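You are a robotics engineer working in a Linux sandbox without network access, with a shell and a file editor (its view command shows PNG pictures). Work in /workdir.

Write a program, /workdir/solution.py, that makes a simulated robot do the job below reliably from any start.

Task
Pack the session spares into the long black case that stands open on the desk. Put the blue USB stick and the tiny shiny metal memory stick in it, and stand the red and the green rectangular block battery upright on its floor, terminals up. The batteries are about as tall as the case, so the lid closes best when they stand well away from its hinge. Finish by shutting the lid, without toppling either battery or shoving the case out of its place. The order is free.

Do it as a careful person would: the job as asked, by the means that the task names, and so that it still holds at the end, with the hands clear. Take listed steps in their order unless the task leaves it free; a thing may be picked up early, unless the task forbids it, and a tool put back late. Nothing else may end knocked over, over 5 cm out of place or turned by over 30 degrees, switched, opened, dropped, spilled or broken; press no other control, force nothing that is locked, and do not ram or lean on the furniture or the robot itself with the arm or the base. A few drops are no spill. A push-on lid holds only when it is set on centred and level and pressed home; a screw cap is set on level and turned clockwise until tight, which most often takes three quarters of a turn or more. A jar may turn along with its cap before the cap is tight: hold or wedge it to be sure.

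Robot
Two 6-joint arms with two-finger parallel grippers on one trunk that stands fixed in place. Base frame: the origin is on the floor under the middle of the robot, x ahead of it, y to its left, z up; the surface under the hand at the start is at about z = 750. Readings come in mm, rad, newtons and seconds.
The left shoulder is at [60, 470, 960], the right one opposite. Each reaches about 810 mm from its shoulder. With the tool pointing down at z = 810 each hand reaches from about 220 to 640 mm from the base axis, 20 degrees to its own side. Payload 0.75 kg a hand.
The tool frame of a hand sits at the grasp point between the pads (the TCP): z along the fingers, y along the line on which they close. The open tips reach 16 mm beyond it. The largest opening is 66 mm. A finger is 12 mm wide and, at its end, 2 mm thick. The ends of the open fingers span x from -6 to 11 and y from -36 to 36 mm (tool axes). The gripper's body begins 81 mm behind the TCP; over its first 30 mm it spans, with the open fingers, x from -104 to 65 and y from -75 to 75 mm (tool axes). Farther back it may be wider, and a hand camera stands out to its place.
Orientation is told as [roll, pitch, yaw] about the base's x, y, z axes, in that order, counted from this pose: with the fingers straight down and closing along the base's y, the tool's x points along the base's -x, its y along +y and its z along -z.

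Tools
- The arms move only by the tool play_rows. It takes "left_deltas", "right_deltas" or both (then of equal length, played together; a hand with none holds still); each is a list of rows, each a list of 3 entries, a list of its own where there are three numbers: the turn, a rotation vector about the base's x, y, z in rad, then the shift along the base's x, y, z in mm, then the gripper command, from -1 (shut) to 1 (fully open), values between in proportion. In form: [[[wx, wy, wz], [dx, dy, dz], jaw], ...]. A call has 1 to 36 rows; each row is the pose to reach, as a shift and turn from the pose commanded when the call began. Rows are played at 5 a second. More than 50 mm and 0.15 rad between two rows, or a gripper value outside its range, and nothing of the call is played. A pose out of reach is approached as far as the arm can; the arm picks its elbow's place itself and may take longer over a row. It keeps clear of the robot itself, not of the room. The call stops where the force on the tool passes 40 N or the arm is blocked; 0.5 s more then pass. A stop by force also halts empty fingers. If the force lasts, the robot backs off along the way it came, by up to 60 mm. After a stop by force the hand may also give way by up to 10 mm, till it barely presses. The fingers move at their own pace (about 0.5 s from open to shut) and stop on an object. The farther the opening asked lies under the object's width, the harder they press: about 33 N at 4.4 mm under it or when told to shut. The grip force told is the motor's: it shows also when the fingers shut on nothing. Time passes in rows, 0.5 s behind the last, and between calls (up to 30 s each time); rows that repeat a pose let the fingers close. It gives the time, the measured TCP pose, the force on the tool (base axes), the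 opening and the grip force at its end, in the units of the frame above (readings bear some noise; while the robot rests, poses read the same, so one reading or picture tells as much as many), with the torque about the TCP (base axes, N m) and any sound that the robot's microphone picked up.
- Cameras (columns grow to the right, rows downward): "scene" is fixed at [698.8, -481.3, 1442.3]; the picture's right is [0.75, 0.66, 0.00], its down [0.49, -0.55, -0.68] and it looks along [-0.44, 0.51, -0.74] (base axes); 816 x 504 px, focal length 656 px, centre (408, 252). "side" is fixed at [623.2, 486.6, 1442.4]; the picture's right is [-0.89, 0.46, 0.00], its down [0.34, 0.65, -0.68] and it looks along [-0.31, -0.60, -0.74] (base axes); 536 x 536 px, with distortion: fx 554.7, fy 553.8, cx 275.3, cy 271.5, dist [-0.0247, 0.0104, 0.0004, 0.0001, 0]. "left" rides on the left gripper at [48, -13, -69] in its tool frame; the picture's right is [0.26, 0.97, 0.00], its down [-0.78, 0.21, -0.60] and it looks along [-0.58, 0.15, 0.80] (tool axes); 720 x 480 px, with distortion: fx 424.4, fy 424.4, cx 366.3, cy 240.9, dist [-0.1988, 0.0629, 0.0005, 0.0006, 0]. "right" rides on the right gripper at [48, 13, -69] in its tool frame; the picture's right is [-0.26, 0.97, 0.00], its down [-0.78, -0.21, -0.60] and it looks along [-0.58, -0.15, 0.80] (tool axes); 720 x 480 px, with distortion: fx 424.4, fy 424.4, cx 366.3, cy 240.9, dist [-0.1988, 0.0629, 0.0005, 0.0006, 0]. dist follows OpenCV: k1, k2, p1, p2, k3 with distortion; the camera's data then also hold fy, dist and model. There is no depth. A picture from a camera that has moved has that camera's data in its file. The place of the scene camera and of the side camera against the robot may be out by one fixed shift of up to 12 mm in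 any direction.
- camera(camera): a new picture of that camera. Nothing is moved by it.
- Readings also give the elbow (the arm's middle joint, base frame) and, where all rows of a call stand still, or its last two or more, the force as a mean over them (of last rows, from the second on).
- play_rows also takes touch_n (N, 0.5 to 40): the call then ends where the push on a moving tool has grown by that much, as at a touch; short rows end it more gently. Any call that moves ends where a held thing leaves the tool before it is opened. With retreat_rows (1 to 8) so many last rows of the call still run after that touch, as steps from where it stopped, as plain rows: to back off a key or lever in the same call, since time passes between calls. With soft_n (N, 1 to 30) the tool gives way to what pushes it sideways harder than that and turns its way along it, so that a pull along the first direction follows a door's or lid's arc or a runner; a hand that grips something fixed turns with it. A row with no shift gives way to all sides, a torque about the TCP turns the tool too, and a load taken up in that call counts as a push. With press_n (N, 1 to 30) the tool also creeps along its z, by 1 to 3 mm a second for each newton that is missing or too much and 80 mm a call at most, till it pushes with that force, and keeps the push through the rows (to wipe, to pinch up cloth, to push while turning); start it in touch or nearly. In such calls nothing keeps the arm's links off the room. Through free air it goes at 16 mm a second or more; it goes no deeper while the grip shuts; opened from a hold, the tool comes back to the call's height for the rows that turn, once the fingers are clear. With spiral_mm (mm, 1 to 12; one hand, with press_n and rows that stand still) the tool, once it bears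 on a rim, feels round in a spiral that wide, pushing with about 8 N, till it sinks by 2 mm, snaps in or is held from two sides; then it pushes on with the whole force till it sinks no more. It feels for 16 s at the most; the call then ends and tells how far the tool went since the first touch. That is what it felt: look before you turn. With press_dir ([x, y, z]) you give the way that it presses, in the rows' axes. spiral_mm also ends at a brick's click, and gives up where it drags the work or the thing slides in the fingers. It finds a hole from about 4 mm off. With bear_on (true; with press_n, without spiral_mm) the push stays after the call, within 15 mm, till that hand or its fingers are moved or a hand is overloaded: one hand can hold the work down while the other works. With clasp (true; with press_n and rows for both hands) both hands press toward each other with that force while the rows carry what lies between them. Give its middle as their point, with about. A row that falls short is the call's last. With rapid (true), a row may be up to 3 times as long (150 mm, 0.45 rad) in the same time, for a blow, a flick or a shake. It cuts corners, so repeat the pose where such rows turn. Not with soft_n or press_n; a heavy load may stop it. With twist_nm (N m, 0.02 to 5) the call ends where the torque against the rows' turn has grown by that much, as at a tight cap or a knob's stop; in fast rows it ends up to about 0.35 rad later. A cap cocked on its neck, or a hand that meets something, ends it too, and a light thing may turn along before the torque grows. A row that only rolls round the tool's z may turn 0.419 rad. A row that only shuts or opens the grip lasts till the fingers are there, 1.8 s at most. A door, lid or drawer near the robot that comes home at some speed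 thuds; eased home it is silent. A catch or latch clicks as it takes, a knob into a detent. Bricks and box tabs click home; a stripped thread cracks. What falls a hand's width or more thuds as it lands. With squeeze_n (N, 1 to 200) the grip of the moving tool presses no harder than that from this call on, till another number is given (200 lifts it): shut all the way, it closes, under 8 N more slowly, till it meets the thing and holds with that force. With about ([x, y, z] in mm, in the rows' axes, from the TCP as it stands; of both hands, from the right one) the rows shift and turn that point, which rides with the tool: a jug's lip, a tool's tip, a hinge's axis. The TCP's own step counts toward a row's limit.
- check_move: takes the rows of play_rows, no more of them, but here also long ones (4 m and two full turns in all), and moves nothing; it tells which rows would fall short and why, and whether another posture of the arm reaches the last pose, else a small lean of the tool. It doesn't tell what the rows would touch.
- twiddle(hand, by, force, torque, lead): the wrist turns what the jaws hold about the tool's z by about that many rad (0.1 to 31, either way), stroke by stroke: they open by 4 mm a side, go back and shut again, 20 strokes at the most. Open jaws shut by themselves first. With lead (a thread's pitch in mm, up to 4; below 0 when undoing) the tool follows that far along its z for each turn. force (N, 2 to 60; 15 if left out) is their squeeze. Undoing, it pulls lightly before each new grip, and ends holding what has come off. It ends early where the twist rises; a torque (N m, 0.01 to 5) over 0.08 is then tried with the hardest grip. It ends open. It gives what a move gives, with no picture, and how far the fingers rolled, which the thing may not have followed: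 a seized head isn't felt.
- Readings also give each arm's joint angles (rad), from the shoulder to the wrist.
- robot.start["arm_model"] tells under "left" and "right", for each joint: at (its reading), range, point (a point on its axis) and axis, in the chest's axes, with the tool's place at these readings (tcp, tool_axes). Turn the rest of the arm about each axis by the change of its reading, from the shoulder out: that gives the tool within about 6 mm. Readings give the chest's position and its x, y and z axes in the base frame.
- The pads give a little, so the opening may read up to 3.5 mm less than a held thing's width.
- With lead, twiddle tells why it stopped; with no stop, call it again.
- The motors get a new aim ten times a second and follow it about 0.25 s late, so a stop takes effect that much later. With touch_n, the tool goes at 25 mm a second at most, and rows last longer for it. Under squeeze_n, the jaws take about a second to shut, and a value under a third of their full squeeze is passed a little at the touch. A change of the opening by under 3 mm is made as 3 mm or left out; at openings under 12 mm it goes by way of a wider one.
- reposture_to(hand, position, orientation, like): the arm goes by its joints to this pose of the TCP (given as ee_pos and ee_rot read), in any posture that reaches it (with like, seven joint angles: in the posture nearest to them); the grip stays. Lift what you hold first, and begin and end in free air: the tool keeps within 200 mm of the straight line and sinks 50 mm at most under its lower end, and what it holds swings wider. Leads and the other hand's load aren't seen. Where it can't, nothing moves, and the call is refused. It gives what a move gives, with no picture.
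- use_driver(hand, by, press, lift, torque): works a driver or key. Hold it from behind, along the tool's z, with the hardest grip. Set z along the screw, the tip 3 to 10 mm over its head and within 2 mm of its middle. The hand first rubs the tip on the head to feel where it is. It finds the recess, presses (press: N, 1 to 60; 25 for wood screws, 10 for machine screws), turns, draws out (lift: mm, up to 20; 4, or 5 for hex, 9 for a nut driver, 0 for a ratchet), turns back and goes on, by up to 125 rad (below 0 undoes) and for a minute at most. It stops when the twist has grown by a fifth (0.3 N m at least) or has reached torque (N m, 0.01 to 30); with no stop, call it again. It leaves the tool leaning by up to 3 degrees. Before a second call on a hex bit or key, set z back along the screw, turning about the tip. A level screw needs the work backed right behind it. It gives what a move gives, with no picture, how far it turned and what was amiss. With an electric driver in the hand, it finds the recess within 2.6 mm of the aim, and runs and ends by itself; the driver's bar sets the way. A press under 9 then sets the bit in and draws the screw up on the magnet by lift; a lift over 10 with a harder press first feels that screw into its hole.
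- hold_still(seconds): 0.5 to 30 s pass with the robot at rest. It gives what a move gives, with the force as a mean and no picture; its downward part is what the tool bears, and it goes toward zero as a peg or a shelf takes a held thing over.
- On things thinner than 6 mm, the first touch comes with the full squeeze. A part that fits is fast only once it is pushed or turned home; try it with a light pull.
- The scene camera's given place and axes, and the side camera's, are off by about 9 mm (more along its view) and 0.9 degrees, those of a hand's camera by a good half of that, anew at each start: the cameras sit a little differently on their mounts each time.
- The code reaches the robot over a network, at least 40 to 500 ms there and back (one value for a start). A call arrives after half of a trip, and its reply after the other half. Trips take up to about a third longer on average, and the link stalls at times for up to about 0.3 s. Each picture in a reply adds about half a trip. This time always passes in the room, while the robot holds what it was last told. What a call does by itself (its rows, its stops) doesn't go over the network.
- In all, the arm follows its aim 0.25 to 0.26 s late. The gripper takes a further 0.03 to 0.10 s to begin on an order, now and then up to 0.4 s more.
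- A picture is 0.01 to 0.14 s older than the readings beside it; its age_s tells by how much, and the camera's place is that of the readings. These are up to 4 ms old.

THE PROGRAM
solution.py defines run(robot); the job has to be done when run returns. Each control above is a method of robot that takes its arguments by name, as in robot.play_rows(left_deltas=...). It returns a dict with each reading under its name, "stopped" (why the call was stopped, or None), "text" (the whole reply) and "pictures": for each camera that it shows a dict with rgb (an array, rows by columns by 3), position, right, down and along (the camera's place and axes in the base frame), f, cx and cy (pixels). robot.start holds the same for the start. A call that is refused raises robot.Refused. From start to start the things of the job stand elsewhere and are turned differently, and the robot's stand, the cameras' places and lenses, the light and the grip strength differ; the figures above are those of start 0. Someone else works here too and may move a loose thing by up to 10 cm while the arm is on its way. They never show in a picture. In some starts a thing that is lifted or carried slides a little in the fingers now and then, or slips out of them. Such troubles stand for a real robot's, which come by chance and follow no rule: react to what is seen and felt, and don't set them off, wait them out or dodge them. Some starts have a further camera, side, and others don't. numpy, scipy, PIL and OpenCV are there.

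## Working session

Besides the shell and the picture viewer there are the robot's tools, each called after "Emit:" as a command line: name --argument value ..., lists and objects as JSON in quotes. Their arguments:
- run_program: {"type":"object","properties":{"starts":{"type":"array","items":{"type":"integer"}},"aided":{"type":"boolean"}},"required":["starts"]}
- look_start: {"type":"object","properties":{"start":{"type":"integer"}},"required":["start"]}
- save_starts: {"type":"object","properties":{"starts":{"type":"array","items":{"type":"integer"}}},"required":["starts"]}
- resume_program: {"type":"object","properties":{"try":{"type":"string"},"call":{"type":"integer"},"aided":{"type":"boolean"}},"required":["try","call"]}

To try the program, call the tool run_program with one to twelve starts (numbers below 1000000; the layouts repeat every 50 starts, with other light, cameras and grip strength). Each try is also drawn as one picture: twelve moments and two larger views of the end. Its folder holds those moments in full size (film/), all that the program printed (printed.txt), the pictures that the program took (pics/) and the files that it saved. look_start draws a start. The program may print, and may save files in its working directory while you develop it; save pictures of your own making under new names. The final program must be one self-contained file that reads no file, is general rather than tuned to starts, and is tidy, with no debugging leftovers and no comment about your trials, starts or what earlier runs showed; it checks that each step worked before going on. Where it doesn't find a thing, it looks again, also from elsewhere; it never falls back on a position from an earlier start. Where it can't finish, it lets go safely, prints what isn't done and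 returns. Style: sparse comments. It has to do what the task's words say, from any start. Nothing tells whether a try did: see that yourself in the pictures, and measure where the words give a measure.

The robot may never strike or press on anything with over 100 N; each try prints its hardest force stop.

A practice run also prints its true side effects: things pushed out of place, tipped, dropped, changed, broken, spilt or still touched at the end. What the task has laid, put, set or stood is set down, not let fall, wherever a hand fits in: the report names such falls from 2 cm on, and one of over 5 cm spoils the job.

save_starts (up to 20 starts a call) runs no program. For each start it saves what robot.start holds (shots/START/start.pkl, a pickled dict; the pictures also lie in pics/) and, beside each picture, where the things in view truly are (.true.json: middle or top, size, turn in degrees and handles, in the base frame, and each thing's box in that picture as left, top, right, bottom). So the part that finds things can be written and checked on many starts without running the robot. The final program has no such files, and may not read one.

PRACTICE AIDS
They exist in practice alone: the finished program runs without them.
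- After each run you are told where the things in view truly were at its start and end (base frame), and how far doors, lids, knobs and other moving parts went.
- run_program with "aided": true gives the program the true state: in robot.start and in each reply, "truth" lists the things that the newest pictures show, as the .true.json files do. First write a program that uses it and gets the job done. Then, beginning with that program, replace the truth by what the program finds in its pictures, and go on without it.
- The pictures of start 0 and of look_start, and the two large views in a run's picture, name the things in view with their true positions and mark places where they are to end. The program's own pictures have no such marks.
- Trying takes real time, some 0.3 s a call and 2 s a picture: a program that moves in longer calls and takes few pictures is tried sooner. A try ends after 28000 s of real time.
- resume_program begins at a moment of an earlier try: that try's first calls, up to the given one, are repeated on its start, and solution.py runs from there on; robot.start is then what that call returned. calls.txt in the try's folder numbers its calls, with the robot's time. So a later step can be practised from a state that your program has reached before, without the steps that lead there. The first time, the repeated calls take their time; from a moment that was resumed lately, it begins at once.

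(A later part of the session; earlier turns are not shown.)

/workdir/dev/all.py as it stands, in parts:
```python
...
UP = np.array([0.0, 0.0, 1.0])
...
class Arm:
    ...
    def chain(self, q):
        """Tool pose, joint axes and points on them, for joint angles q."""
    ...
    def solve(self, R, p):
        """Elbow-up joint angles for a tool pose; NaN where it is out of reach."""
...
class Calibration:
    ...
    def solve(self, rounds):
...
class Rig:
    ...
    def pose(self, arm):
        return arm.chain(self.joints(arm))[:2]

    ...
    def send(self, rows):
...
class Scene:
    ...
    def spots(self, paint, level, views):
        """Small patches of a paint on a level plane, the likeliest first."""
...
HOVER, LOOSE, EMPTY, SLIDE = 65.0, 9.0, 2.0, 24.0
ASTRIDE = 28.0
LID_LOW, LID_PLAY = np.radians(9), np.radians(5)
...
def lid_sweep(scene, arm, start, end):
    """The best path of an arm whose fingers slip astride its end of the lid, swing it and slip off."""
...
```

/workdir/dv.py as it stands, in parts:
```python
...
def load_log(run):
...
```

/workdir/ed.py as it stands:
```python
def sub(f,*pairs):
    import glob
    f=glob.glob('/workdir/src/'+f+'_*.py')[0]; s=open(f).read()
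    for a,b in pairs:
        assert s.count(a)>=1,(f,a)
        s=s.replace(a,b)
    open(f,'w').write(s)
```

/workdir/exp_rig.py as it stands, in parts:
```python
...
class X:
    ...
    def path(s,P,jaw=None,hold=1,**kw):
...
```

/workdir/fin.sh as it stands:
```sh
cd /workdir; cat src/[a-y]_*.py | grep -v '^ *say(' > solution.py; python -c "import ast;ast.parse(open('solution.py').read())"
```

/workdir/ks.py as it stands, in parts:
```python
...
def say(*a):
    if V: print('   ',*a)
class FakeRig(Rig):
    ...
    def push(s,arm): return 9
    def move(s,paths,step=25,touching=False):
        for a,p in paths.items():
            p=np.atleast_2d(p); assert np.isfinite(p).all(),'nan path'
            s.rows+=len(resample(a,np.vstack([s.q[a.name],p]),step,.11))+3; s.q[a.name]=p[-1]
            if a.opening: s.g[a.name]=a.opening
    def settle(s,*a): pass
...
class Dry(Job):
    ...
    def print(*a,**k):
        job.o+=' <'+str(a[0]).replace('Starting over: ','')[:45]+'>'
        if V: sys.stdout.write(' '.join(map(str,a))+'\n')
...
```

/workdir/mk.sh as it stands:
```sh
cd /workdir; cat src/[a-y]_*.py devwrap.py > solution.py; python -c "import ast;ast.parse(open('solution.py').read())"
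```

View /workdir/dev/m.png

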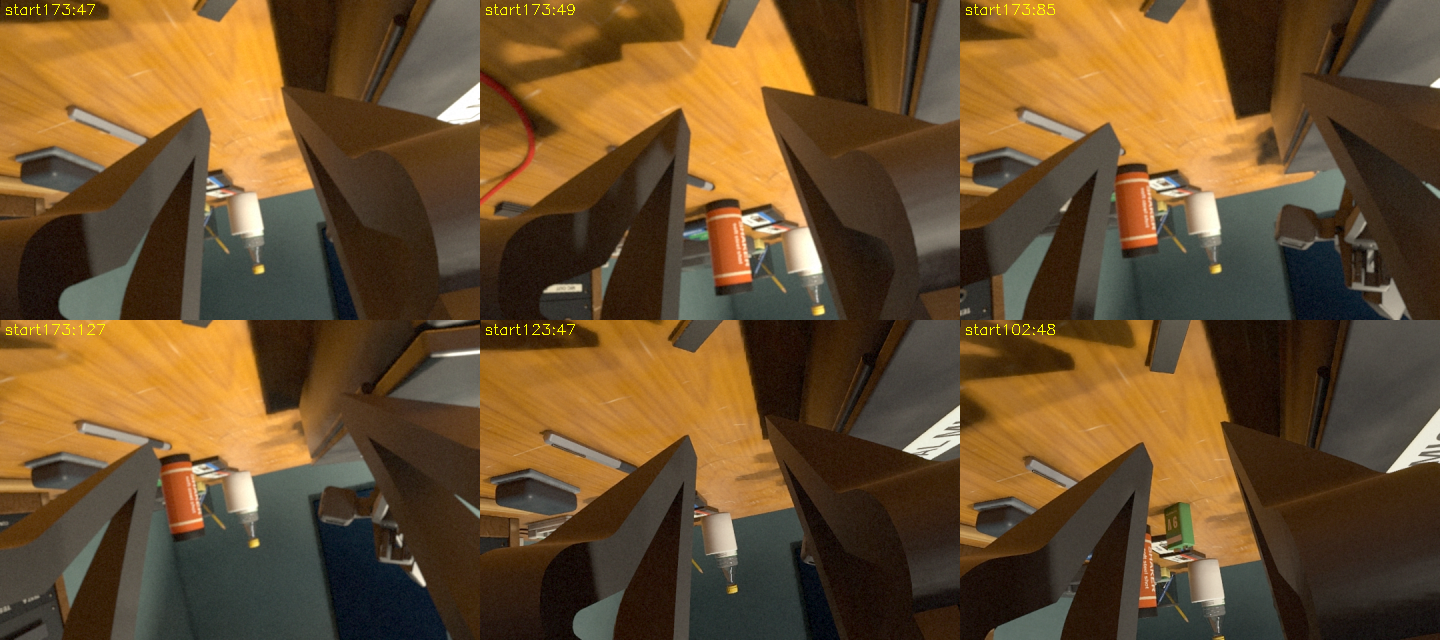

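```bash
cd /workdir; cat > /tmp/e.py <<'EOF'
from ed import sub
sub('c',
("    def send(self, rows):\n        try:\n            self.reading = self.robot.play_rows(**{arm.name + \"_deltas\": deltas for arm, deltas in rows.items()})",
 "    def send(self, rows, **options):\n        try:\n            self.reading = self.robot.play_rows(**{arm.name + \"_deltas\": rows[arm] for arm in rows}, **options)"),
("    def move(self, paths, step=25.0, touching=False):","    def move(self, paths, step=25.0, touching=False, **options):"),
("            self.send(rows)\n","            self.send(rows, **options)\n"))
sub('f',
("""        sweep = lid_sweep(scene, arm, scene.case.angle + LID_PLAY * bool(self.lid_holder), angle + LID_PLAY)
""","""        start, end = (a + LID_PLAY * (a == LID_LOW) for a in (scene.case.angle, angle))
        sweep = lid_sweep(scene, arm, start, end)
"""),
("""        for within in (15, 4):
            if not (found""","""        arm.opening = ASTRIDE
        for within in (15, 4):
            if not (found"""),
("""        rig.move({arm: path[1:3]}, 8)
        rig.settle(arm, path[2])
        R, p = arm.chain(path[3:-2])[:2]
        pressing = arm.solve(R, p - 5 * UP)
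        rig.move({arm: pressing[0]}, 4, True)
        say("pressed", rig.pose(arm)[1] - p[0], rig.reading[arm.name + "_contact_force"], R[0, :, 2])
        rig.move({arm: pressing}, 5, True)
""","""        rig.move({arm: path[1:3]}, 8)
        rig.settle(arm, path[2])
        p = arm.chain(path[3:-2])[1]
        say("above", rig.pose(arm)[1] - p[0], rig.reading[arm.name + "_contact_force"], rig.pose(arm)[0][:, 2])
        rig.move({arm: np.vstack([[path[3]] * 8, path[4:-2]])}, 8, True, press_n=4, press_dir=[0, 0, -1])
"""))
sub('e',
("    angles = np.linspace(start, end, 14)\n","    angles = np.r_[np.linspace(start, end + LID_PLAY * (end > start), 13), end]\n"),
("""np.outer(np.r_[45, 25, 10, [0] * 12, 15, 30], UP)
""","""np.outer(np.r_[6, 6, 6, [0] * 12, 15, 30], UP)
    spots[:, :2] -= R[:, None, :, 2] * [[HOVER], [HOVER / 2]]
"""))
EOF
PYTHONPATH=/workdir python /tmp/e.py; sed -i 's/def move(s,paths,step=25,touching=False):/def move(s,paths,step=25,touching=False,**k):/' ks.py; sh mk.sh; export OMP_NUM_THREADS=1; python ks.py plain 23,2 ; python ks.py moved 2,13,38
```

```text
23  |Ur  0.0 t 6 h 1  -0,-50|mr  0.2 t12 h 1   6,-10|rl  1.4 t20 h19  -6, 30|gl  1.0 t18 h19 -18, 70 204s 23s
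 2  |Ur  0.0 t 6 h 2  -0,-50|mr  0.4 t 6 h 0  -0,-10|rl  1.2 t15 h18 -10, 30|gl  4.5 t36 h30  -6, 70 204s 24s
 2 28,230 90,88 -12,-283 82,18 |Ur  0.0 t 6 h 2  -0,-50|mr  0.1 t 6 h 0  -0,-10|rl  0.4 t18 h19 -10, 30|glL 6.4 t15 h28 -18, 70 229s 20s
13 53,150 102,186 41,-198 79,-80 |Ur  0.1 t 6 h 1  -0,-50|mr  0.1 t12 h 1   6,-10|rl  2.2 t12 h18 -14, 30|gl  0.3 t 6 h18 -10, 80 194s 22s
38 -30,243 105,125 46,-285 149,-92 |Ur  0.0 t 0 h 1  -0,-60|mr  1.0 t36 h 3   6,-30|rl  0.3 t12 h18 -14, 30|glL 3.3 t24 h29 -18, 70 222s 31s
```

Emit:
run_program --starts '[173,102,223]' --aided true

```text
start 173: the program ran to its end; ended at 567 s after 213 calls; force stops 0; side effects: none; picture: runs/027_start173/film.png
truly, at the start (base frame, mm): usb stick middle [468.0, -355.0, 754.0], turned 80.0 degrees; microphone case inside top [480.0, -50.0, 755.0], turned -90.0 degrees; memory stick middle [573.0, -109.0, 752.0], turned -138.0 degrees; block battery middle [482.0, 173.0, 774.0], turned -150.0 degrees; block battery middle [507.0, 129.0, 774.0], turned 59.0 degrees; microphone case lid middle [555.0, -50.0, 848.0], turned to 115.0 degrees (shut 0.0, open 115.0); microphone case middle [480.0, -50.0, 776.0], turned -90.0 degrees
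truly, at the end (base frame, mm): microphone case lid middle [482.0, -56.0, 806.0], turned to 1.2 degrees (shut 0.0, open 115.0); microfibre cloth middle [571.0, -599.0, 753.0], its own corners [[405.0, -429.0, 753.0], [403.0, -753.0, 754.0], [726.0, -761.0, 753.0], [728.0, -438.0, 755.0]], 100% lying open; microphone case middle [484.0, -56.0, 776.0], turned -92.0 degrees
truly, parts that move: microphone case lid turns from 0 (shut) to 115 (open) degrees: 115 at the start, 1.1 to 115 on the way, 1.2 at the end
Starting over: the memory stick was missed

start 102: the program ran to its end; ended at 441 s after 175 calls; force stops 0; side effects: none; picture: runs/027_start102/film.png
truly, at the start (base frame, mm): usb stick middle [403.0, -369.0, 754.0], turned 1.0 degrees; microphone case inside top [430.0, -50.0, 755.0], turned -90.0 degrees; memory stick middle [525.0, -114.0, 752.0], turned -121.0 degrees; block battery middle [463.0, 119.0, 774.0], turned 111.0 degrees; block battery middle [590.0, 90.0, 774.0], turned 30.0 degrees; microphone case lid middle [505.0, -50.0, 848.0], turned to 115.0 degrees (shut 0.0, open 115.0); microphone case middle [430.0, -50.0, 776.0], turned -90.0 degrees; percussion shaker middle [665.0, 135.0, 805.0], turned -90.0 degrees; touch stylus middle [640.0, -1.0, 754.0], turned -85.0 degrees; cassette middle [655.0, 240.0, 755.0], turned -96.0 degrees
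truly, at the end (base frame, mm): microphone case lid middle [431.0, -52.0, 806.0], turned to 1.1 degrees (shut 0.0, open 115.0); microfibre cloth middle [520.0, -599.0, 753.0], its own corners [[355.0, -430.0, 753.0], [353.0, -753.0, 754.0], [676.0, -761.0, 753.0], [678.0, -438.0, 755.0]], 100% lying open; microphone case middle [433.0, -52.0, 776.0], turned -90.0 degrees; cassette middle [670.0, 370.0, 755.0], turned -86.0 degrees; mug middle [675.0, 520.0, 797.0], turned 50.0 degrees; cassette middle [655.0, 240.0, 755.0], turned -96.0 degrees
truly, parts that move: microphone case lid turns from 0 (shut) to 115 (open) degrees: 115 at the start, 0.9 to 115 on the way, 1.1 at the end; tape stop key slides from 0 (shut) to 4 (open) mm: -0 at the start, -0 to -0 on the way, -0 at the end

start 223: the program ran to its end; ended at 394 s after 160 calls; force stops 0; side effects: none; picture: runs/027_start223/film.png
truly, at the start (base frame, mm): usb stick middle [468.0, -355.0, 754.0], turned 80.0 degrees; microphone case inside top [480.0, -50.0, 755.0], turned -90.0 degrees; memory stick middle [573.0, -109.0, 752.0], turned -138.0 degrees; block battery middle [482.0, 173.0, 774.0], turned -150.0 degrees; block battery middle [507.0, 129.0, 774.0], turned 59.0 degrees; microphone case lid middle [555.0, -50.0, 848.0], turned to 115.0 degrees (shut 0.0, open 115.0); microphone case middle [480.0, -50.0, 776.0], turned -90.0 degrees; percussion shaker middle [715.0, 135.0, 805.0], turned -90.0 degrees; touch stylus middle [690.0, 0.0, 754.0], turned -85.0 degrees
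truly, at the end (base frame, mm): microphone case lid middle [479.0, -46.0, 806.0], turned to 1.2 degrees (shut 0.0, open 115.0); microfibre cloth middle [571.0, -599.0, 753.0], its own corners [[405.0, -429.0, 753.0], [403.0, -753.0, 754.0], [726.0, -761.0, 753.0], [728.0, -438.0, 755.0]], 100% lying open; microphone case middle [481.0, -46.0, 776.0], turned -90.0 degrees
truly, parts that move: microphone case lid turns from 0 (shut) to 115 (open) degrees: 115 at the start, 1.1 to 115 on the way, 1.2 at the end; tape stop key slides from 0 (shut) to 4 (open) mm: -0 at the start, -0 to -0 on the way, -0 at the end; tape play key slides from 0 (shut) to 4 (open) mm: -0 at the start, -0 to -0 on the way, -0 at the end
```

```bash
cd /workdir; for s in 173 102 223; do echo == $s; grep -v "watch\|terminals\|find \|T block\|T usb" runs/027_start$s/out.txt | awk '/drag \(/{p=1} /choose the (red|green)/{p=0} p' | cut -c1-130 | grep -v "case lid [0-9]\.\|true-est \["; done
```

```text
== 173
 37  97s drag ((5.51 right 0.16))
 43 118s      T (microphone case lid 31.80)
 46 125s confirm the memory stick 0.88 0.56
 48 128s confirm the memory stick 0.84 0.75
 50 134s      T memor [160. -13. 752.] -139.00 0 true-est 
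 50 134s above [-0.8  0.1  5.4] (-22.80 -10.50 5.90) [-0.   0.6 -0.8]
 51 141s      T (479.00 -51.00 776.00 -90.00)
 51 141s dragged [ 0.4 30.4 -3.7] (11.80 16.60 9.60)
 55 157s      T (microphone case lid 88.20)
 55 157s      T (481.00 -52.00 776.00 -90.00)
 56 161s      T (481.00 -52.00 776.00 -91.00)
 75 195s shows []
 75 195s case [478.5 -50.6  -0.2 115.5] 24.51
 75 195s drag ()
 75 195s drag ()
 75 195s choose the memory stick True 1.00 ()
 75 195s choose the memory stick True 0.40 ((11.35 5.91 right True))
 83 230s      T (microphone case lid 31.50)
 86 238s confirm the memory stick 0.89 1.35
 89 243s confirm the memory stick 0.92 1.52
 97 254s at grasp [ 3.6  1.3 10. ] 5.73 26.02
 98 257s gap 0.00 12.00
 98 257s TROUBLE the memory stick was missed
102 274s      T (microphone case lid 87.20)
102 274s      T (481.00 -53.00 776.00 -90.00)
103 279s      T (482.00 -53.00 776.00 -91.00)
122 314s shows []
122 314s case [480.  -52.1  -0.8 115.6] 25.53
122 314s drag ()
122 314s drag ()
122 314s choose the memory stick True 1.00 ()
122 314s choose the memory stick True 0.40 ((11.46 6.01 right True))
128 346s      T (microphone case lid 31.90)
128 346s      T (482.00 -54.00 776.00 -91.00)
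131 354s confirm the memory stick 0.90 0.90
134 359s confirm the memory stick 0.86 1.00
136 364s at grasp [1.3 1.4 3. ] 5.78 26.02
137 366s      T memor [158.1  -6.2 752. ] -129.00 1 true-est 
137 366s gap 10.80 12.00
140 381s      T (microphone case lid 89.30)
140 381s      T (483.00 -56.00 776.00 -91.00)
141 385s      T (484.00 -55.00 776.00 -92.00)
151 410s down [ 1.1  0.1 -0.1] (-1.30 -0.20 5.50) 2.31 10.80
152 413s put [  6.  -20.1 757.5]
== 102
 38  88s drag ((4.02 right 0.16))
 44 106s      T (microphone case lid 30.80)
 47 114s confirm the memory stick 0.91 1.46
 49 115s confirm the memory stick 0.92 0.00
 51 120s      T memor [ 108. -143.  752.] -113.00 0 true-est 
 53 122s above [-0.8 -0.1  5.9] (-12.80 -5.20 -0.30) [-0.   0.5 -0.9]
 54 128s      T memor [ 112. -152.  752.] -108.00 0 true-est 
 54 128s dragged [ 1.2 26.1 -5.4] (10.40 16.80 8.70)
 58 143s      T (microphone case lid 77.60)
 58 143s      T (432.00 -53.00 776.00 -91.00)
 59 147s      T (microphone case lid 109.50)
 61 156s      T (680.00 640.00 960.00 -90.00)
 78 177s shows []
 78 177s case [433.5 -49.8   0.  109.9] 18.72
 78 177s choose the memory stick True 1.00 ((3.36 0.78 right False))
 80 197s confirm the memory stick 0.93 0.00
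 83 205s confirm the memory stick 0.92 0.00
 87 211s at grasp [1.5 0.6 1.7] 0.46 28.00
 88 213s gap 10.80 12.00
 97 235s down [1.2 0.8 1.4] (3.20 5.80 4.30) 2.58 10.80
 98 237s      T (microphone case lid 109.60)
 98 237s put [  5.7 -10.2 757.5]
== 223
 38  94s drag ((5.49 right 0.16))
 44 114s      T (microphone case lid 32.10)
 47 121s confirm the memory stick 0.83 3.29
 49 124s confirm the memory stick 0.84 1.06
 54 132s above [-0.5  0.5  4.5] (20.50 9.20 -7.40) [-0.   0.6 -0.8]
 55 139s      T memor [ 102. -181.  752.] -139.00 0 true-est 
 55 139s dragged [ 9.3 16.7 -1.4] (16.80 11.20 10.30)
 56 141s      T memor [  94. -196.  752.] -139.00 0 true-est 
 57 143s      T memor [  92. -200.  752.] -139.00 0 true-est 
 59 155s      T (microphone case lid 87.50)
 59 155s      T (481.00 -46.00 776.00 -90.00)
 79 191s shows []
 79 191s case [477.8 -45.3  -0.2 116. ] 22.32
 79 191s choose the memory stick True 1.00 ((3.71 0.36 right False))
 81 211s confirm the memory stick 0.93 0.50
 84 219s confirm the memory stick 0.94 0.25
 92 230s at grasp [0.6 1.  0.4] 0.22 28.00
 93 232s      T memor [  95. -202.  752.] -139.00 0 true-est 
 93 232s gap 10.80 12.00
100 246s down [-0.9 -0.9  1.4] (-14.90 -15.50 5.10) 3.10 10.80
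101 249s put [  6.1 -20.1 757.5]
```

```bash
cd /workdir; cat dv.py | head -40; cat > t29.py <<'EOF'
exec(open('dv.py').read())
L=load_log('027_start173')
for i in range(89,99):
    n,kw,r=L[i]
    if n=='play_rows':
        d=kw.get('right_deltas')
        print(i,len(d) if d else 0,np.round(d[-1][1],1) if d else '',r['right_ee_pos'],r['right_contact_force'],r['stopped'])
EOF
python t29.py; grep -h -B3 "at grasp" runs/02[0-7]*/out.txt | awk '/confirm the (memory|USB)/{s=1} /confirm the (red|green)/{s=0} /at grasp/&&s{print}' | sed 's/.*\[//;s/\]//' | awk '{print $3}' | sort -n | tr '\n' ' '
```

```text
import glob,pickle,time,json,sys,os
src=''.join(open(f).read() for f in sorted(glob.glob('/workdir/src/[a-y]_*.py')))
open('/workdir/dev/all.py','w').write(src)
exec(compile(src,'/workdir/dev/all.py','exec'))
np.set_printoptions(precision=2,suppress=True,linewidth=200)
def load_log(run):
    L=[]
    with open(f'/workdir/runs/{run}/log2.pkl','rb') as f:
        while 1:
            try: n,kw,r=pickle.load(f)
            except EOFError: break
            if r.get('pictures'): r['pictures']={c:dict(p,rgb=cv2.imdecode(p['rgb'],1)) for c,p in r['pictures'].items()}
            L.append((n,kw,r))
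    return L
class End(BaseException): pass
class Replay:
    class Refused(Exception): pass
    def __init__(s,run,stop=None): s.L=load_log(run); s.start=s.L[0][2]; s.n=0; s.stop=stop
    def __getattr__(s,name):
        if name.startswith('_'): raise AttributeError(name)
        def call(**kw):
            s.n+=1
            if s.n>=len(s.L) or s.n==s.stop or s.L[s.n][0]!=name or kw.get('camera')!=s.L[s.n][1].get('camera'): raise End(s.n)
            return s.L[s.n][2]
        return call
def truth_of(layout):
    T={}
    for f in glob.glob(f'/workdir/shots/{layout%50}/pics/*.true.json'):
        for t in json.load(open(f))['things']: T[(t['name'],tuple(t.get('centre',t.get('top'))))]=t
    return list(T.values())
RUNS=sorted(r.split('/')[-2] for r in glob.glob('/workdir/runs/00[89]_*/log2.pkl'))
def surveyed(run):
    f=f'/workdir/dev/rig_{run}.pkl'
    if os.path.exists(f): return pickle.load(open(f,'rb'))
    rig=Rig(Replay(run)); rig.survey(); rig.robot=None; pickle.dump(rig,open(f,'wb')); return rig
def show(ims,n,name='m'):
    ims=[np.dstack([i]*3) if i.ndim==2 else i[...,::-1] for i in ims]
    ims=[np.clip(i,0,255).astype(np.uint8) for i in ims]
    while len(ims)%n: ims.append(ims[0]*0)
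    cv2.imwrite(f'/workdir/dev/{name}.png',np.vstack([np.hstack(ims[k:k+n]) for k in range(0,len(ims),n)]))
90 7 [ 13.8  25.2 -23.3] [637.4, -83.8, 781.4] [-25.3, -12.0, 6.9] None
91 2 [-0.1  1.8 14.5] [634.9, -83.2, 776.9] [23.6, 9.6, -6.5] None
92 2 [1.  0.2 6. ] [634.7, -83.3, 776.9] [20.1, 10.5, -9.7] None
93 2 [ 0.4 -0.3  2.6] [634.1, -84.2, 777.0] [27.2, 13.6, -9.6] None
94 2 [  1.1  -1.7 -19.6] [638.1, -82.6, 784.5] [-14.6, -7.6, 6.8] None
95 2 [ 0.   0.1 -0.9] [639.4, -82.5, 785.0] [3.4, 1.1, 3.8] None
96 2 [ 0. -0. -1.] [639.4, -82.6, 784.6] [-0.3, -0.1, 4.0] None
97 2 [ 0. -0. -1.] [639.2, -82.7, 784.4] [-0.7, -0.5, 3.8] None
98 6 [0. 0. 0.] [639.2, -83.0, 783.1] [-5.7, -3.3, 4.0] None
-2.2 -1.9 -1.9 -1.7 -1.7 -1.6 -1.5 -1.5 -1.5 -1.4 -1.2 -1.2 -1.2 -1. -1. -1. -0.9 -0.9 -0.9 -0.5 -0.4 0. 0. 0.1 0.2 0.4 0.4 0.5 0.6 0.6 0.8 1. 1. 1. 1.1 1.1 1.1 1.1 1.5 1.6 1.7 1.7 1.7 1.8 1.9 2.1 2.2 2.4 2.5 2.8 3. 3.3 3.4 3.6 6.1 10. 
```

```bash
cd /workdir; sh fin.sh; grep -n "say" solution.py; awk 'length>120' solution.py; python -m pyflakes solution.py 2>&1 | head; wc solution.py; cp solution.py final_v2.py; sed -n '/def drag_out/,/def pick/p' solution.py
```

```text
python3.13: No module named pyflakes
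 1671 10385 84453 solution.py
    def drag_out(self, thing):
        """Draw a stick that can't be pinched well where it lies to the open desk; tells whether that was tried."""
        rig, scene = self.rig, self.scene
        ways = list(product(self.arms, (None, LID_LOW)))
        if any(grasp.cost < AWKWARD for arm, lid in ways for grasp in islice(grasps(scene, arm, thing, lid), 1)):
            return False
        for scene.caution in (1.0, 0.4):
            options = [(way[0] + 2 * bool(lid), arm, lid) for arm, lid in ways if (way := drag(scene, arm, thing, lid))]
            if options:
                break
        else:
            return False
        _, arm, lower = min(options, key=lambda option: option[0])
        if lower:
            self.swing_lid(rig.other(arm), LID_LOW, False)
        arm.opening = ASTRIDE
        for within in (15, 4):
            if not (found := drag(scene, arm, thing, None)):
                raise Trouble(f"{thing.name} is out of reach")
            path = found[1]
            self.go(arm, path[0])
            thing.box = self.confirm(thing, arm, within)
        rig.grip(arm, 1, 2)
        rig.move({arm: path[1:3]}, 8)
        rig.settle(arm, path[2])
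        p = arm.chain(path[3:-2])[1]
        rig.move({arm: np.vstack([[path[3]] * 8, path[4:-2]])}, 8, True, press_n=4, press_dir=[0, 0, -1])
        rig.move({arm: path[-2:]}, 8)
        thing.box = thing.box.moved(np.eye(3), p[-1] - p[0])
        return True

    def pick(self, grasp, target):
```

Emit:
run_program --starts '[125,126,127,128,129,130,131,132,133,134,135,136]'

```text
start 125: the program ran to its end; ended at 950 s after 332 calls; force stops 0; side effects: none; picture: runs/028_start125/film.png
truly, at the start (base frame, mm): usb stick middle [545.0, -266.0, 754.0], turned -129.0 degrees; microphone case inside top [430.0, 0.0, 755.0], turned -90.0 degrees; memory stick middle [391.0, -145.0, 752.0], turned 145.0 degrees; block battery middle [411.0, 192.0, 774.0], turned 21.0 degrees; block battery middle [586.0, 113.0, 774.0], turned 26.0 degrees; microphone case lid middle [505.0, 0.0, 848.0], turned to 115.0 degrees (shut 0.0, open 115.0); microphone case middle [430.0, 0.0, 776.0], turned -90.0 degrees; left control key middle [438.0, -928.0, 758.0], slid to -0.0 (shut 0.0, open 2.0); function key middle [438.0, -951.0, 758.0], slid to -0.0 (shut 0.0, open 2.0); caps lock key middle [475.0, -931.0, 759.0], slid to -0.0 (shut 0.0, open 2.0); tab key middle [494.0, -929.0, 760.0], slid to -0.0 (shut 0.0, open 2.0); accent key middle [512.0, -925.0, 761.0], slid to -0.0 (shut 0.0, open 2.0); left alt key middle [437.0, -975.0, 758.0], slid to -0.0 (shut 0.0, open 2.0); microfibre cloth middle [520.0, -549.0, 753.0], its own corners [[355.0, -380.0, 753.0], [353.0, -703.0, 754.0], [676.0, -711.0, 753.0], [678.0, -388.0, 755.0]], 100% lying open; percussion shaker middle [665.0, 185.0, 805.0], turned -90.0 degrees; one key middle [512.0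, -943.0, 761.0], slid to -0.0 (shut 0.0, open 2.0)
truly, at the end (base frame, mm): block battery middle [405.0, 232.0, 774.0], turned 131.0 degrees; microphone case lid middle [430.0, 3.0, 806.0], turned to 1.1 degrees (shut 0.0, open 115.0); microfibre cloth middle [520.0, -549.0, 753.0], its own corners [[355.0, -380.0, 753.0], [353.0, -703.0, 754.0], [676.0, -711.0, 753.0], [678.0, -388.0, 755.0]], 100% lying open; cassette middle [655.0, 290.0, 755.0], turned -96.0 degrees; cassette middle [670.0, 420.0, 755.0], turned -86.0 degrees; mug middle [675.0, 570.0, 797.0], turned 50.0 degrees; percussion shaker middle [665.0, 185.0, 805.0], turned -90.0 degrees; microphone case middle [432.0, 3.0, 776.0], turned -89.0 degrees
truly, parts that move: microphone case lid turns from 0 (shut) to 115 (open) degrees: 115 at the start, 1 to 115 on the way, 1.1 at the end; left control key slides from 0 (shut) to 2 (open) mm: -0 at the start, -0 to -0 on the way, -0 at the end; function key slides from 0 (shut) to 2 (open) mm: -0 at the start, -0 to -0 on the way, -0 at the end; caps lock key slides from 0 (shut) to 2 (open) mm: -0 at the start, -0 to -0 on the way, -0 at the end; tab key slides from 0 (shut) to 2 (open) mm: -0 at the start, -0 to -0 on the way, -0 at the end; accent key slides from 0 (shut) to 2 (open) mm: -0 at the start, -0 to -0 on the way, -0 at the end; left alt key slides from 0 (shut) to 2 (open) mm: -0 at the start, -0 to -0 on the way, -0 at the end; one key slides from 0 (shut) to 2 (open) mm: -0 at the start, -0 to -0 on the way, -0 at the end
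Starting over: the memory stick is not where it was
Starting over: stopped in row 12 (left hand): the held thing left the tool; the commanded pose is now the measured one
Starting over: stopped in row 6 (left hand): the held thing left the tool; the commanded pose is now the measured one
Not done: the green battery is not packed.

start 126: the program ran to its end; ended at 278 s after 109 calls; force stops 0; side effects: none; picture: runs/028_start126/film.png
truly, at the start (base frame, mm): usb stick middle [388.0, -191.0, 754.0], turned 14.0 degrees; microphone case inside top [430.0, -50.0, 755.0], turned -90.0 degrees; memory stick middle [525.0, -363.0, 752.0], turned -151.0 degrees; block battery middle [368.0, 183.0, 774.0], turned -150.0 degrees; block battery middle [468.0, 199.0, 774.0], turned -97.0 degrees; microphone case lid middle [505.0, -50.0, 848.0], turned to 115.0 degrees (shut 0.0, open 115.0); microphone case middle [430.0, -50.0, 776.0], turned -90.0 degrees; percussion shaker middle [665.0, 135.0, 805.0], turned -90.0 degrees; touch stylus middle [640.0, 0.0, 754.0], turned -85.0 degrees; cassette middle [655.0, 240.0, 755.0], turned -96.0 degrees
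truly, at the end (base frame, mm): microphone case lid middle [429.0, -48.0, 806.0], turned to 1.2 degrees (shut 0.0, open 115.0); microfibre cloth middle [521.0, -599.0, 753.0], its own corners [[355.0, -429.0, 753.0], [353.0, -753.0, 754.0], [676.0, -761.0, 753.0], [678.0, -438.0, 755.0]], 100% lying open; microphone case middle [431.0, -48.0, 776.0], turned -90.0 degrees; mug middle [675.0, 520.0, 797.0], turned 50.0 degrees; cassette middle [670.0, 370.0, 755.0], turned -86.0 degrees; cassette middle [655.0, 240.0, 755.0], turned -96.0 degrees; lid middle [680.0, 640.0, 960.0], turned -90.0 degrees
truly, parts that move: microphone case lid turns from 0 (shut) to 115 (open) degrees: 115 at the start, 1.1 to 115 on the way, 1.2 at the end; tape stop key slides from 0 (shut) to 4 (open) mm: -0 at the start, -0 to -0 on the way, -0 at the end

start 127: the program ran to its end; ended at 318 s after 129 calls; force stops 0; side effects: none; picture: runs/028_start127/film.png
truly, at the start (base frame, mm): usb stick middle [525.0, -307.0, 754.0], turned 47.0 degrees; microphone case inside top [430.0, -50.0, 755.0], turned -90.0 degrees; memory stick middle [514.0, -152.0, 752.0], turned 119.0 degrees; block battery middle [405.0, 172.0, 774.0], turned 88.0 degrees; block battery middle [563.0, 96.0, 774.0], turned -72.0 degrees; microphone case lid middle [505.0, -50.0, 848.0], turned to 115.0 degrees (shut 0.0, open 115.0); microphone case middle [430.0, -50.0, 776.0], turned -90.0 degrees; percussion shaker middle [665.0, 135.0, 805.0], turned -90.0 degrees; touch stylus middle [640.0, -1.0, 754.0], turned -85.0 degrees; cassette middle [655.0, 240.0, 755.0], turned -96.0 degrees
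truly, at the end (base frame, mm): microphone case lid middle [429.0, -57.0, 806.0], turned to 1.1 degrees (shut 0.0, open 115.0); microfibre cloth middle [520.0, -599.0, 753.0], its own corners [[355.0, -430.0, 753.0], [353.0, -753.0, 754.0], [676.0, -761.0, 753.0], [678.0, -438.0, 755.0]], 100% lying open; microphone case middle [431.0, -57.0, 776.0], turned -90.0 degrees; cassette middle [670.0, 370.0, 755.0], turned -86.0 degrees; mug middle [675.0, 520.0, 797.0], turned 50.0 degrees; cassette middle [655.0, 240.0, 755.0], turned -96.0 degrees
truly, parts that move: microphone case lid turns from 0 (shut) to 115 (open) degrees: 115 at the start, 1 to 115 on the way, 1.1 at the end

start 128: the program ran to its end; ended at 255 s after 114 calls; force stops 0; side effects: none; picture: runs/028_start128/film.png
truly, at the start (base frame, mm): usb stick middle [446.0, -205.0, 754.0], turned 100.0 degrees; microphone case inside top [380.0, 0.0, 755.0], turned -90.0 degrees; memory stick middle [411.0, -270.0, 752.0], turned 88.0 degrees; block battery middle [335.0, 244.0, 774.0], turned -111.0 degrees; block battery middle [416.0, 175.0, 774.0], turned 84.0 degrees; microphone case lid middle [455.0, 0.0, 848.0], turned to 115.0 degrees (shut 0.0, open 115.0); microphone case middle [380.0, 0.0, 776.0], turned -90.0 degrees; percussion shaker middle [615.0, 185.0, 805.0], turned -90.0 degrees; cassette middle [605.0, 290.0, 755.0], turned -96.0 degrees; touch stylus middle [590.0, 49.0, 754.0], turned -85.0 degrees; screen cleaning pad middle [685.0, 70.0, 764.0], turned -98.0 degrees; rechargeable battery middle [700.0, 239.0, 761.0], turned 0.0 degrees; rechargeable battery middle [700.0, 268.0, 761.0], turned 0.0 degrees; battery tray middle [700.0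, 270.0, 758.0], turned -90.0 degrees; cassette middle [620.0, 420.0, 755.0], turned -86.0 degrees; rechargeable battery middle [700.0, 300.0, 761.0], turned 0.0 degrees
truly, at the end (base frame, mm): microphone case lid middle [378.0, -2.0, 806.0], turned to 1.1 degrees (shut 0.0, open 115.0); microfibre cloth middle [470.0, -549.0, 753.0], its own corners [[305.0, -380.0, 753.0], [303.0, -703.0, 754.0], [626.0, -711.0, 753.0], [628.0, -388.0, 755.0]], 100% lying open; cassette middle [605.0, 290.0, 755.0], turned -96.0 degrees; cassette middle [620.0, 420.0, 755.0], turned -86.0 degrees; percussion shaker middle [615.0, 185.0, 805.0], turned -90.0 degrees; mug middle [625.0, 570.0, 797.0], turned 50.0 degrees; microphone case middle [380.0, -2.0, 776.0], turned -90.0 degrees; tape stop key middle [722.0, 376.0, 795.0], slid to -0.0 (shut 0.0, open 4.0); rechargeable battery middle [700.0, 300.0, 761.0], turned 0.0 degrees; green patch lead middle [699.0, -266.0, 771.0]; battery tray middle [700.0, 270.0, 758.0], turned -90.0 degrees; headphone lead middle [724.0, -352.0, 786.0]
truly, parts that move: microphone case lid turns from 0 (shut) to 115 (open) degrees: 115 at the start, 1 to 115 on the way, 1.1 at the end; tape stop key slides from 0 (shut) to 4 (open) mm: -0 at the start, -0 to -0 on the way, -0 at the end; tape play key slides from 0 (shut) to 4 (open) mm: -0 at the start, -0 to -0 on the way, -0 at the end

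start 129: the program ran to its end; ended at 318 s after 141 calls; force stops 0; side effects: none; picture: runs/028_start129/film.png
truly, at the start (base frame, mm): usb stick middle [564.0, -133.0, 754.0], turned -80.0 degrees; microphone case inside top [430.0, 0.0, 755.0], turned -90.0 degrees; memory stick middle [451.0, -291.0, 752.0], turned 64.0 degrees; block battery middle [457.0, 177.0, 774.0], turned -86.0 degrees; block battery middle [567.0, 132.0, 774.0], turned 130.0 degrees; microphone case lid middle [505.0, 0.0, 848.0], turned to 115.0 degrees (shut 0.0, open 115.0); microphone case middle [430.0, 0.0, 776.0], turned -90.0 degrees; percussion shaker middle [665.0, 185.0, 805.0], turned -90.0 degrees; cassette middle [655.0, 290.0, 755.0], turned -96.0 degrees; touch stylus middle [640.0, 49.0, 754.0], turned -85.0 degrees
truly, at the end (base frame, mm): microphone case lid middle [428.0, 1.0, 806.0], turned to 1.0 degrees (shut 0.0, open 115.0); microfibre cloth middle [520.0, -549.0, 753.0], its own corners [[355.0, -380.0, 753.0], [353.0, -703.0, 754.0], [676.0, -711.0, 753.0], [678.0, -388.0, 755.0]], 100% lying open; cassette middle [655.0, 290.0, 755.0], turned -96.0 degrees; cassette middle [670.0, 420.0, 755.0], turned -86.0 degrees; mug middle [675.0, 570.0, 797.0], turned 50.0 degrees; percussion shaker middle [665.0, 185.0, 805.0], turned -90.0 degrees; microphone case middle [430.0, 1.0, 776.0], turned -90.0 degrees
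truly, parts that move: microphone case lid turns from 0 (shut) to 115 (open) degrees: 115 at the start, 1 to 115 on the way, 1 at the end; tape stop key slides from 0 (shut) to 4 (open) mm: -0 at the start, -0 to -0 on the way, -0 at the end
Starting over: the memory stick is not where it was

start 130: the program ran to its end; ended at 329 s after 120 calls; force stops 0; side effects: none; picture: runs/028_start130/film.png
truly, at the start (base frame, mm): usb stick middle [470.0, -292.0, 754.0], turned 98.0 degrees; microphone case inside top [480.0, -50.0, 755.0], turned -90.0 degrees; memory stick middle [564.0, -185.0, 752.0], turned -22.0 degrees; block battery middle [421.0, 109.0, 774.0], turned -162.0 degrees; block battery middle [514.0, 85.0, 774.0], turned -18.0 degrees; microphone case lid middle [555.0, -50.0, 848.0], turned to 115.0 degrees (shut 0.0, open 115.0); microphone case middle [480.0, -50.0, 776.0], turned -90.0 degrees
truly, at the end (base frame, mm): microphone case lid middle [479.0, -48.0, 806.0], turned to 1.3 degrees (shut 0.0, open 115.0); microfibre cloth middle [571.0, -599.0, 753.0], its own corners [[405.0, -429.0, 753.0], [403.0, -753.0, 754.0], [726.0, -761.0, 753.0], [728.0, -438.0, 755.0]], 100% lying open; microphone case middle [481.0, -48.0, 776.0], turned -90.0 degrees
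truly, parts that move: microphone case lid turns from 0 (shut) to 115 (open) degrees: 115 at the start, 1.2 to 115 on the way, 1.3 at the end

start 131: the program ran to its end; ended at 384 s after 153 calls; force stops 0; side effects: none; picture: runs/028_start131/film.png
truly, at the start (base frame, mm): usb stick middle [380.0, -82.0, 754.0], turned 178.0 degrees; microphone case inside top [280.0, 50.0, 755.0], turned -90.0 degrees; memory stick middle [334.0, -219.0, 752.0], turned -40.0 degrees; block battery middle [279.0, 204.0, 774.0], turned -72.0 degrees; block battery middle [449.0, 219.0, 774.0], turned -133.0 degrees; microphone case lid middle [355.0, 50.0, 848.0], turned to 115.0 degrees (shut 0.0, open 115.0); percussion shaker middle [515.0, 235.0, 805.0], turned -90.0 degrees; microphone case middle [280.0, 50.0, 776.0], turned -90.0 degrees; touch stylus middle [490.0, 100.0, 754.0], turned -85.0 degrees; yellow patch lead middle [580.0, -114.0, 769.0]; cassette middle [505.0, 340.0, 755.0], turned -96.0 degrees; red patch lead middle [588.0, -37.0, 769.0]; green patch lead middle [599.0, -216.0, 771.0]; screen cleaning pad middle [585.0, 120.0, 764.0], turned -98.0 degrees; rechargeable battery middle [600.0, 289.0, 761.0], turned 0.0 degrees; rechargeable battery middle [600.0, 319.0, 761.0], turned 0.0 degrees
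truly, at the end (base frame, mm): microphone case lid middle [280.0, 46.0, 806.0], turned to 1.1 degrees (shut 0.0, open 115.0); microfibre cloth middle [371.0, -499.0, 753.0], its own corners [[205.0, -329.0, 753.0], [203.0, -653.0, 754.0], [526.0, -661.0, 753.0], [528.0, -338.0, 755.0]], 100% lying open; cassette middle [505.0, 340.0, 755.0], turned -96.0 degrees; percussion shaker middle [515.0, 235.0, 805.0], turned -90.0 degrees; cassette middle [520.0, 470.0, 755.0], turned -86.0 degrees; rechargeable battery middle [600.0, 351.0, 761.0], turned 0.0 degrees; mug middle [525.0, 620.0, 797.0], turned 50.0 degrees; tape stop key middle [622.0, 426.0, 795.0], slid to -0.0 (shut 0.0, open 4.0); rechargeable battery middle [600.0, 319.0, 761.0], turned 0.0 degrees; battery tray middle [600.0, 320.0, 758.0], turned -90.0 degrees; tape play key middle [622.0, 470.0, 795.0], slid to -0.0 (shut 0.0, open 4.0); rechargeable battery middle [600.0, 289.0, 761.0], turned 0.0 degrees; headphone lead middle [624.0, -302.0, 786.0]; headphones middle [640.0, -500.0, 787.0], turned -90.0 degrees; tape rewind key middle [622.0, 514.0, 795.0], slid to -0.0 (shut 0.0, open 4.0); green patch lead middle [599.0, -216.0, 771.0]
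truly, parts that move: microphone case lid turns from 0 (shut) to 115 (open) degrees: 115 at the start, 0.9 to 115 on the way, 1.1 at the end; headphone level knob turns from 0 (shut) to 270 (open) degrees: 0 at the start, 0 to 0 on the way, 0 at the end; tape stop key slides from 0 (shut) to 4 (open) mm: -0 at the start, -0 to -0 on the way, -0 at the end; tape play key slides from 0 (shut) to 4 (open) mm: -0 at the start, -0 to -0 on the way, -0 at the end; tape rewind key slides from 0 (shut) to 4 (open) mm: -0 at the start, -0 to -0 on the way, -0 at the end
Starting over: the USB stick is not where it was

start 132: the program ran to its end; ended at 314 s after 140 calls; force stops 0; side effects: none; picture: runs/028_start132/film.png
truly, at the start (base frame, mm): usb stick middle [526.0, -270.0, 754.0], turned 97.0 degrees; microphone case inside top [480.0, 0.0, 755.0], turned -90.0 degrees; memory stick middle [624.0, -172.0, 752.0], turned 74.0 degrees; block battery middle [419.0, 152.0, 774.0], turned 4.0 degrees; block battery middle [550.0, 241.0, 774.0], turned 20.0 degrees; microphone case lid middle [555.0, 0.0, 848.0], turned to 115.0 degrees (shut 0.0, open 115.0); microphone case middle [480.0, 0.0, 776.0], turned -90.0 degrees; percussion shaker middle [715.0, 185.0, 805.0], turned -90.0 degrees
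truly, at the end (base frame, mm): microphone case lid middle [478.0, -2.0, 806.0], turned to 1.1 degrees (shut 0.0, open 115.0); microfibre cloth middle [570.0, -549.0, 753.0], its own corners [[405.0, -380.0, 753.0], [403.0, -703.0, 754.0], [726.0, -711.0, 753.0], [728.0, -388.0, 755.0]], 100% lying open; cassette middle [705.0, 290.0, 755.0], turned -96.0 degrees
truly, parts that move: microphone case lid turns from 0 (shut) to 115 (open) degrees: 115 at the start, 1 to 115 on the way, 1.1 at the end; lead test button slides from 0 (shut) to 2 (open) mm: -0 at the start, -0 to -0 on the way, -0 at the end
Starting over: the USB stick is not where it was

start 133: the program ran to its end; ended at 279 s after 114 calls; force stops 0; side effects: none; picture: runs/028_start133/film.png
truly, at the start (base frame, mm): usb stick middle [506.0, -340.0, 754.0], turned -168.0 degrees; microphone case inside top [480.0, 0.0, 755.0], turned -90.0 degrees; memory stick middle [554.0, -256.0, 752.0], turned 96.0 degrees; block battery middle [482.0, 182.0, 774.0], turned 150.0 degrees; block battery middle [584.0, 180.0, 774.0], turned 21.0 degrees; microphone case lid middle [555.0, 0.0, 848.0], turned to 115.0 degrees (shut 0.0, open 115.0); microphone case middle [480.0, 0.0, 776.0], turned -90.0 degrees
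truly, at the end (base frame, mm): microphone case lid middle [479.0, -1.0, 806.0], turned to 1.3 degrees (shut 0.0, open 115.0); microfibre cloth middle [570.0, -549.0, 753.0], its own corners [[405.0, -380.0, 753.0], [403.0, -703.0, 754.0], [726.0, -711.0, 753.0], [728.0, -388.0, 755.0]], 100% lying open; cassette middle [705.0, 290.0, 755.0], turned -96.0 degrees
truly, parts that move: microphone case lid turns from 0 (shut) to 115 (open) degrees: 115 at the start, 1.2 to 115 on the way, 1.3 at the end

start 134: the program ran to its end; ended at 261 s after 122 calls; force stops 0; side effects: none; picture: runs/028_start134/film.png
truly, at the start (base frame, mm): usb stick middle [431.0, -256.0, 754.0], turned -94.0 degrees; microphone case inside top [430.0, 0.0, 755.0], turned -90.0 degrees; memory stick middle [485.0, -229.0, 752.0], turned -108.0 degrees; block battery middle [462.0, 181.0, 774.0], turned 111.0 degrees; block battery middle [573.0, 191.0, 774.0], turned -26.0 degrees; microphone case lid middle [505.0, 0.0, 848.0], turned to 115.0 degrees (shut 0.0, open 115.0); microphone case middle [430.0, 0.0, 776.0], turned -90.0 degrees; percussion shaker middle [665.0, 185.0, 805.0], turned -90.0 degrees
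truly, at the end (base frame, mm): microphone case lid middle [428.0, 0.0, 806.0], turned to 1.2 degrees (shut 0.0, open 115.0); microfibre cloth middle [521.0, -549.0, 753.0], its own corners [[355.0, -379.0, 753.0], [353.0, -703.0, 754.0], [676.0, -711.0, 753.0], [678.0, -388.0, 755.0]], 100% lying open; cassette middle [655.0, 290.0, 755.0], turned -96.0 degrees; cassette middle [670.0, 420.0, 755.0], turned -86.0 degrees; percussion shaker middle [665.0, 185.0, 805.0], turned -90.0 degrees; mug middle [675.0, 570.0, 797.0], turned 50.0 degrees; microphone case middle [430.0, 0.0, 776.0], turned -90.0 degrees
truly, parts that move: microphone case lid turns from 0 (shut) to 115 (open) degrees: 115 at the start, 1.1 to 115 on the way, 1.2 at the end; second bay spring contact slides from 0 (shut) to 3 (open) mm: -0 at the start, -0 to -0 on the way, -0 at the end

start 135: the program ran to its end; ended at 301 s after 119 calls; force stops 0; side effects: none; picture: runs/028_start135/film.png
truly, at the start (base frame, mm): usb stick middle [496.0, -198.0, 754.0], turned -66.0 degrees; microphone case inside top [480.0, 0.0, 755.0], turned -90.0 degrees; memory stick middle [519.0, -327.0, 752.0], turned -123.0 degrees; block battery middle [496.0, 160.0, 774.0], turned -87.0 degrees; block battery middle [566.0, 149.0, 774.0], turned 45.0 degrees; microphone case lid middle [555.0, 0.0, 848.0], turned to 115.0 degrees (shut 0.0, open 115.0); microphone case middle [480.0, 0.0, 776.0], turned -90.0 degrees; percussion shaker middle [715.0, 185.0, 805.0], turned -90.0 degrees; yellow patch lead middle [780.0, -164.0, 769.0]; microfibre cloth middle [570.0, -549.0, 753.0], its own corners [[405.0, -380.0, 753.0], [403.0, -703.0, 754.0], [726.0, -711.0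, 753.0], [728.0, -388.0, 755.0]], 100% lying open
truly, at the end (base frame, mm): microphone case lid middle [478.0, -1.0, 806.0], turned to 1.3 degrees (shut 0.0, open 115.0); microfibre cloth middle [570.0, -549.0, 753.0], its own corners [[405.0, -380.0, 753.0], [403.0, -703.0, 754.0], [726.0, -711.0, 753.0], [728.0, -388.0, 755.0]], 100% lying open
truly, parts that move: microphone case lid turns from 0 (shut) to 115 (open) degrees: 115 at the start, 1.2 to 115 on the way, 1.3 at the end

start 136: the program ran to its end; ended at 313 s after 129 calls; force stops 0; side effects: none; picture: runs/028_start136/film.png
truly, at the start (base frame, mm): usb stick middle [505.0, -171.0, 754.0], turned 101.0 degrees; microphone case inside top [380.0, 0.0, 755.0], turned -90.0 degrees; memory stick middle [476.0, -258.0, 752.0], turned -51.0 degrees; block battery middle [421.0, 157.0, 774.0], turned 61.0 degrees; block battery middle [502.0, 100.0, 774.0], turned 90.0 degrees; microphone case lid middle [455.0, 0.0, 848.0], turned to 115.0 degrees (shut 0.0, open 115.0); microphone case middle [380.0, 0.0, 776.0], turned -90.0 degrees; percussion shaker middle [615.0, 185.0, 805.0], turned -90.0 degrees; touch stylus middle [590.0, 49.0, 754.0], turned -85.0 degrees; cassette middle [605.0, 290.0, 755.0], turned -96.0 degrees; yellow patch lead middle [680.0, -164.0, 769.0]; green patch lead middle [699.0, -266.0, 771.0]; red patch lead middle [688.0, -87.0, 769.0]
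truly, at the end (base frame, mm): microphone case lid middle [379.0, 0.0, 806.0], turned to 1.1 degrees (shut 0.0, open 115.0); microfibre cloth middle [470.0, -549.0, 753.0], its own corners [[305.0, -380.0, 753.0], [303.0, -703.0, 754.0], [626.0, -711.0, 753.0], [628.0, -388.0, 755.0]], 100% lying open; cassette middle [605.0, 290.0, 755.0], turned -96.0 degrees; cassette middle [620.0, 420.0, 755.0], turned -86.0 degrees; percussion shaker middle [615.0, 185.0, 805.0], turned -90.0 degrees; mug middle [625.0, 570.0, 797.0], turned 50.0 degrees; microphone case middle [381.0, 0.0, 776.0], turned -90.0 degrees; tape stop key middle [722.0, 376.0, 795.0], slid to -0.0 (shut 0.0, open 4.0); rechargeable battery middle [700.0, 300.0, 761.0], turned 0.0 degrees; tape play key middle [722.0, 420.0, 795.0], slid to -0.0 (shut 0.0, open 4.0); lid middle [630.0, 690.0, 960.0], turned -90.0 degrees; green patch lead middle [699.0, -266.0, 771.0]; tape rewind key middle [722.0, 464.0, 795.0], slid to -0.0 (shut 0.0, open 4.0); headphone lead middle [724.0, -352.0, 786.0]; rechargeable battery middle [700.0, 268.0, 761.0], turned 0.0 degrees; battery tray middle [700.0, 270.0, 758.0], turned -90.0 degrees
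truly, parts that move: microphone case lid turns from 0 (shut) to 115 (open) degrees: 115 at the start, 1 to 115 on the way, 1.1 at the end; tape stop key slides from 0 (shut) to 4 (open) mm: -0 at the start, -0 to -0 on the way, -0 at the end; tape play key slides from 0 (shut) to 4 (open) mm: -0 at the start, -0 to -0 on the way, -0 at the end; tape rewind key slides from 0 (shut) to 4 (open) mm: -0 at the start, -0 to -0 on the way, -0 at the end
```

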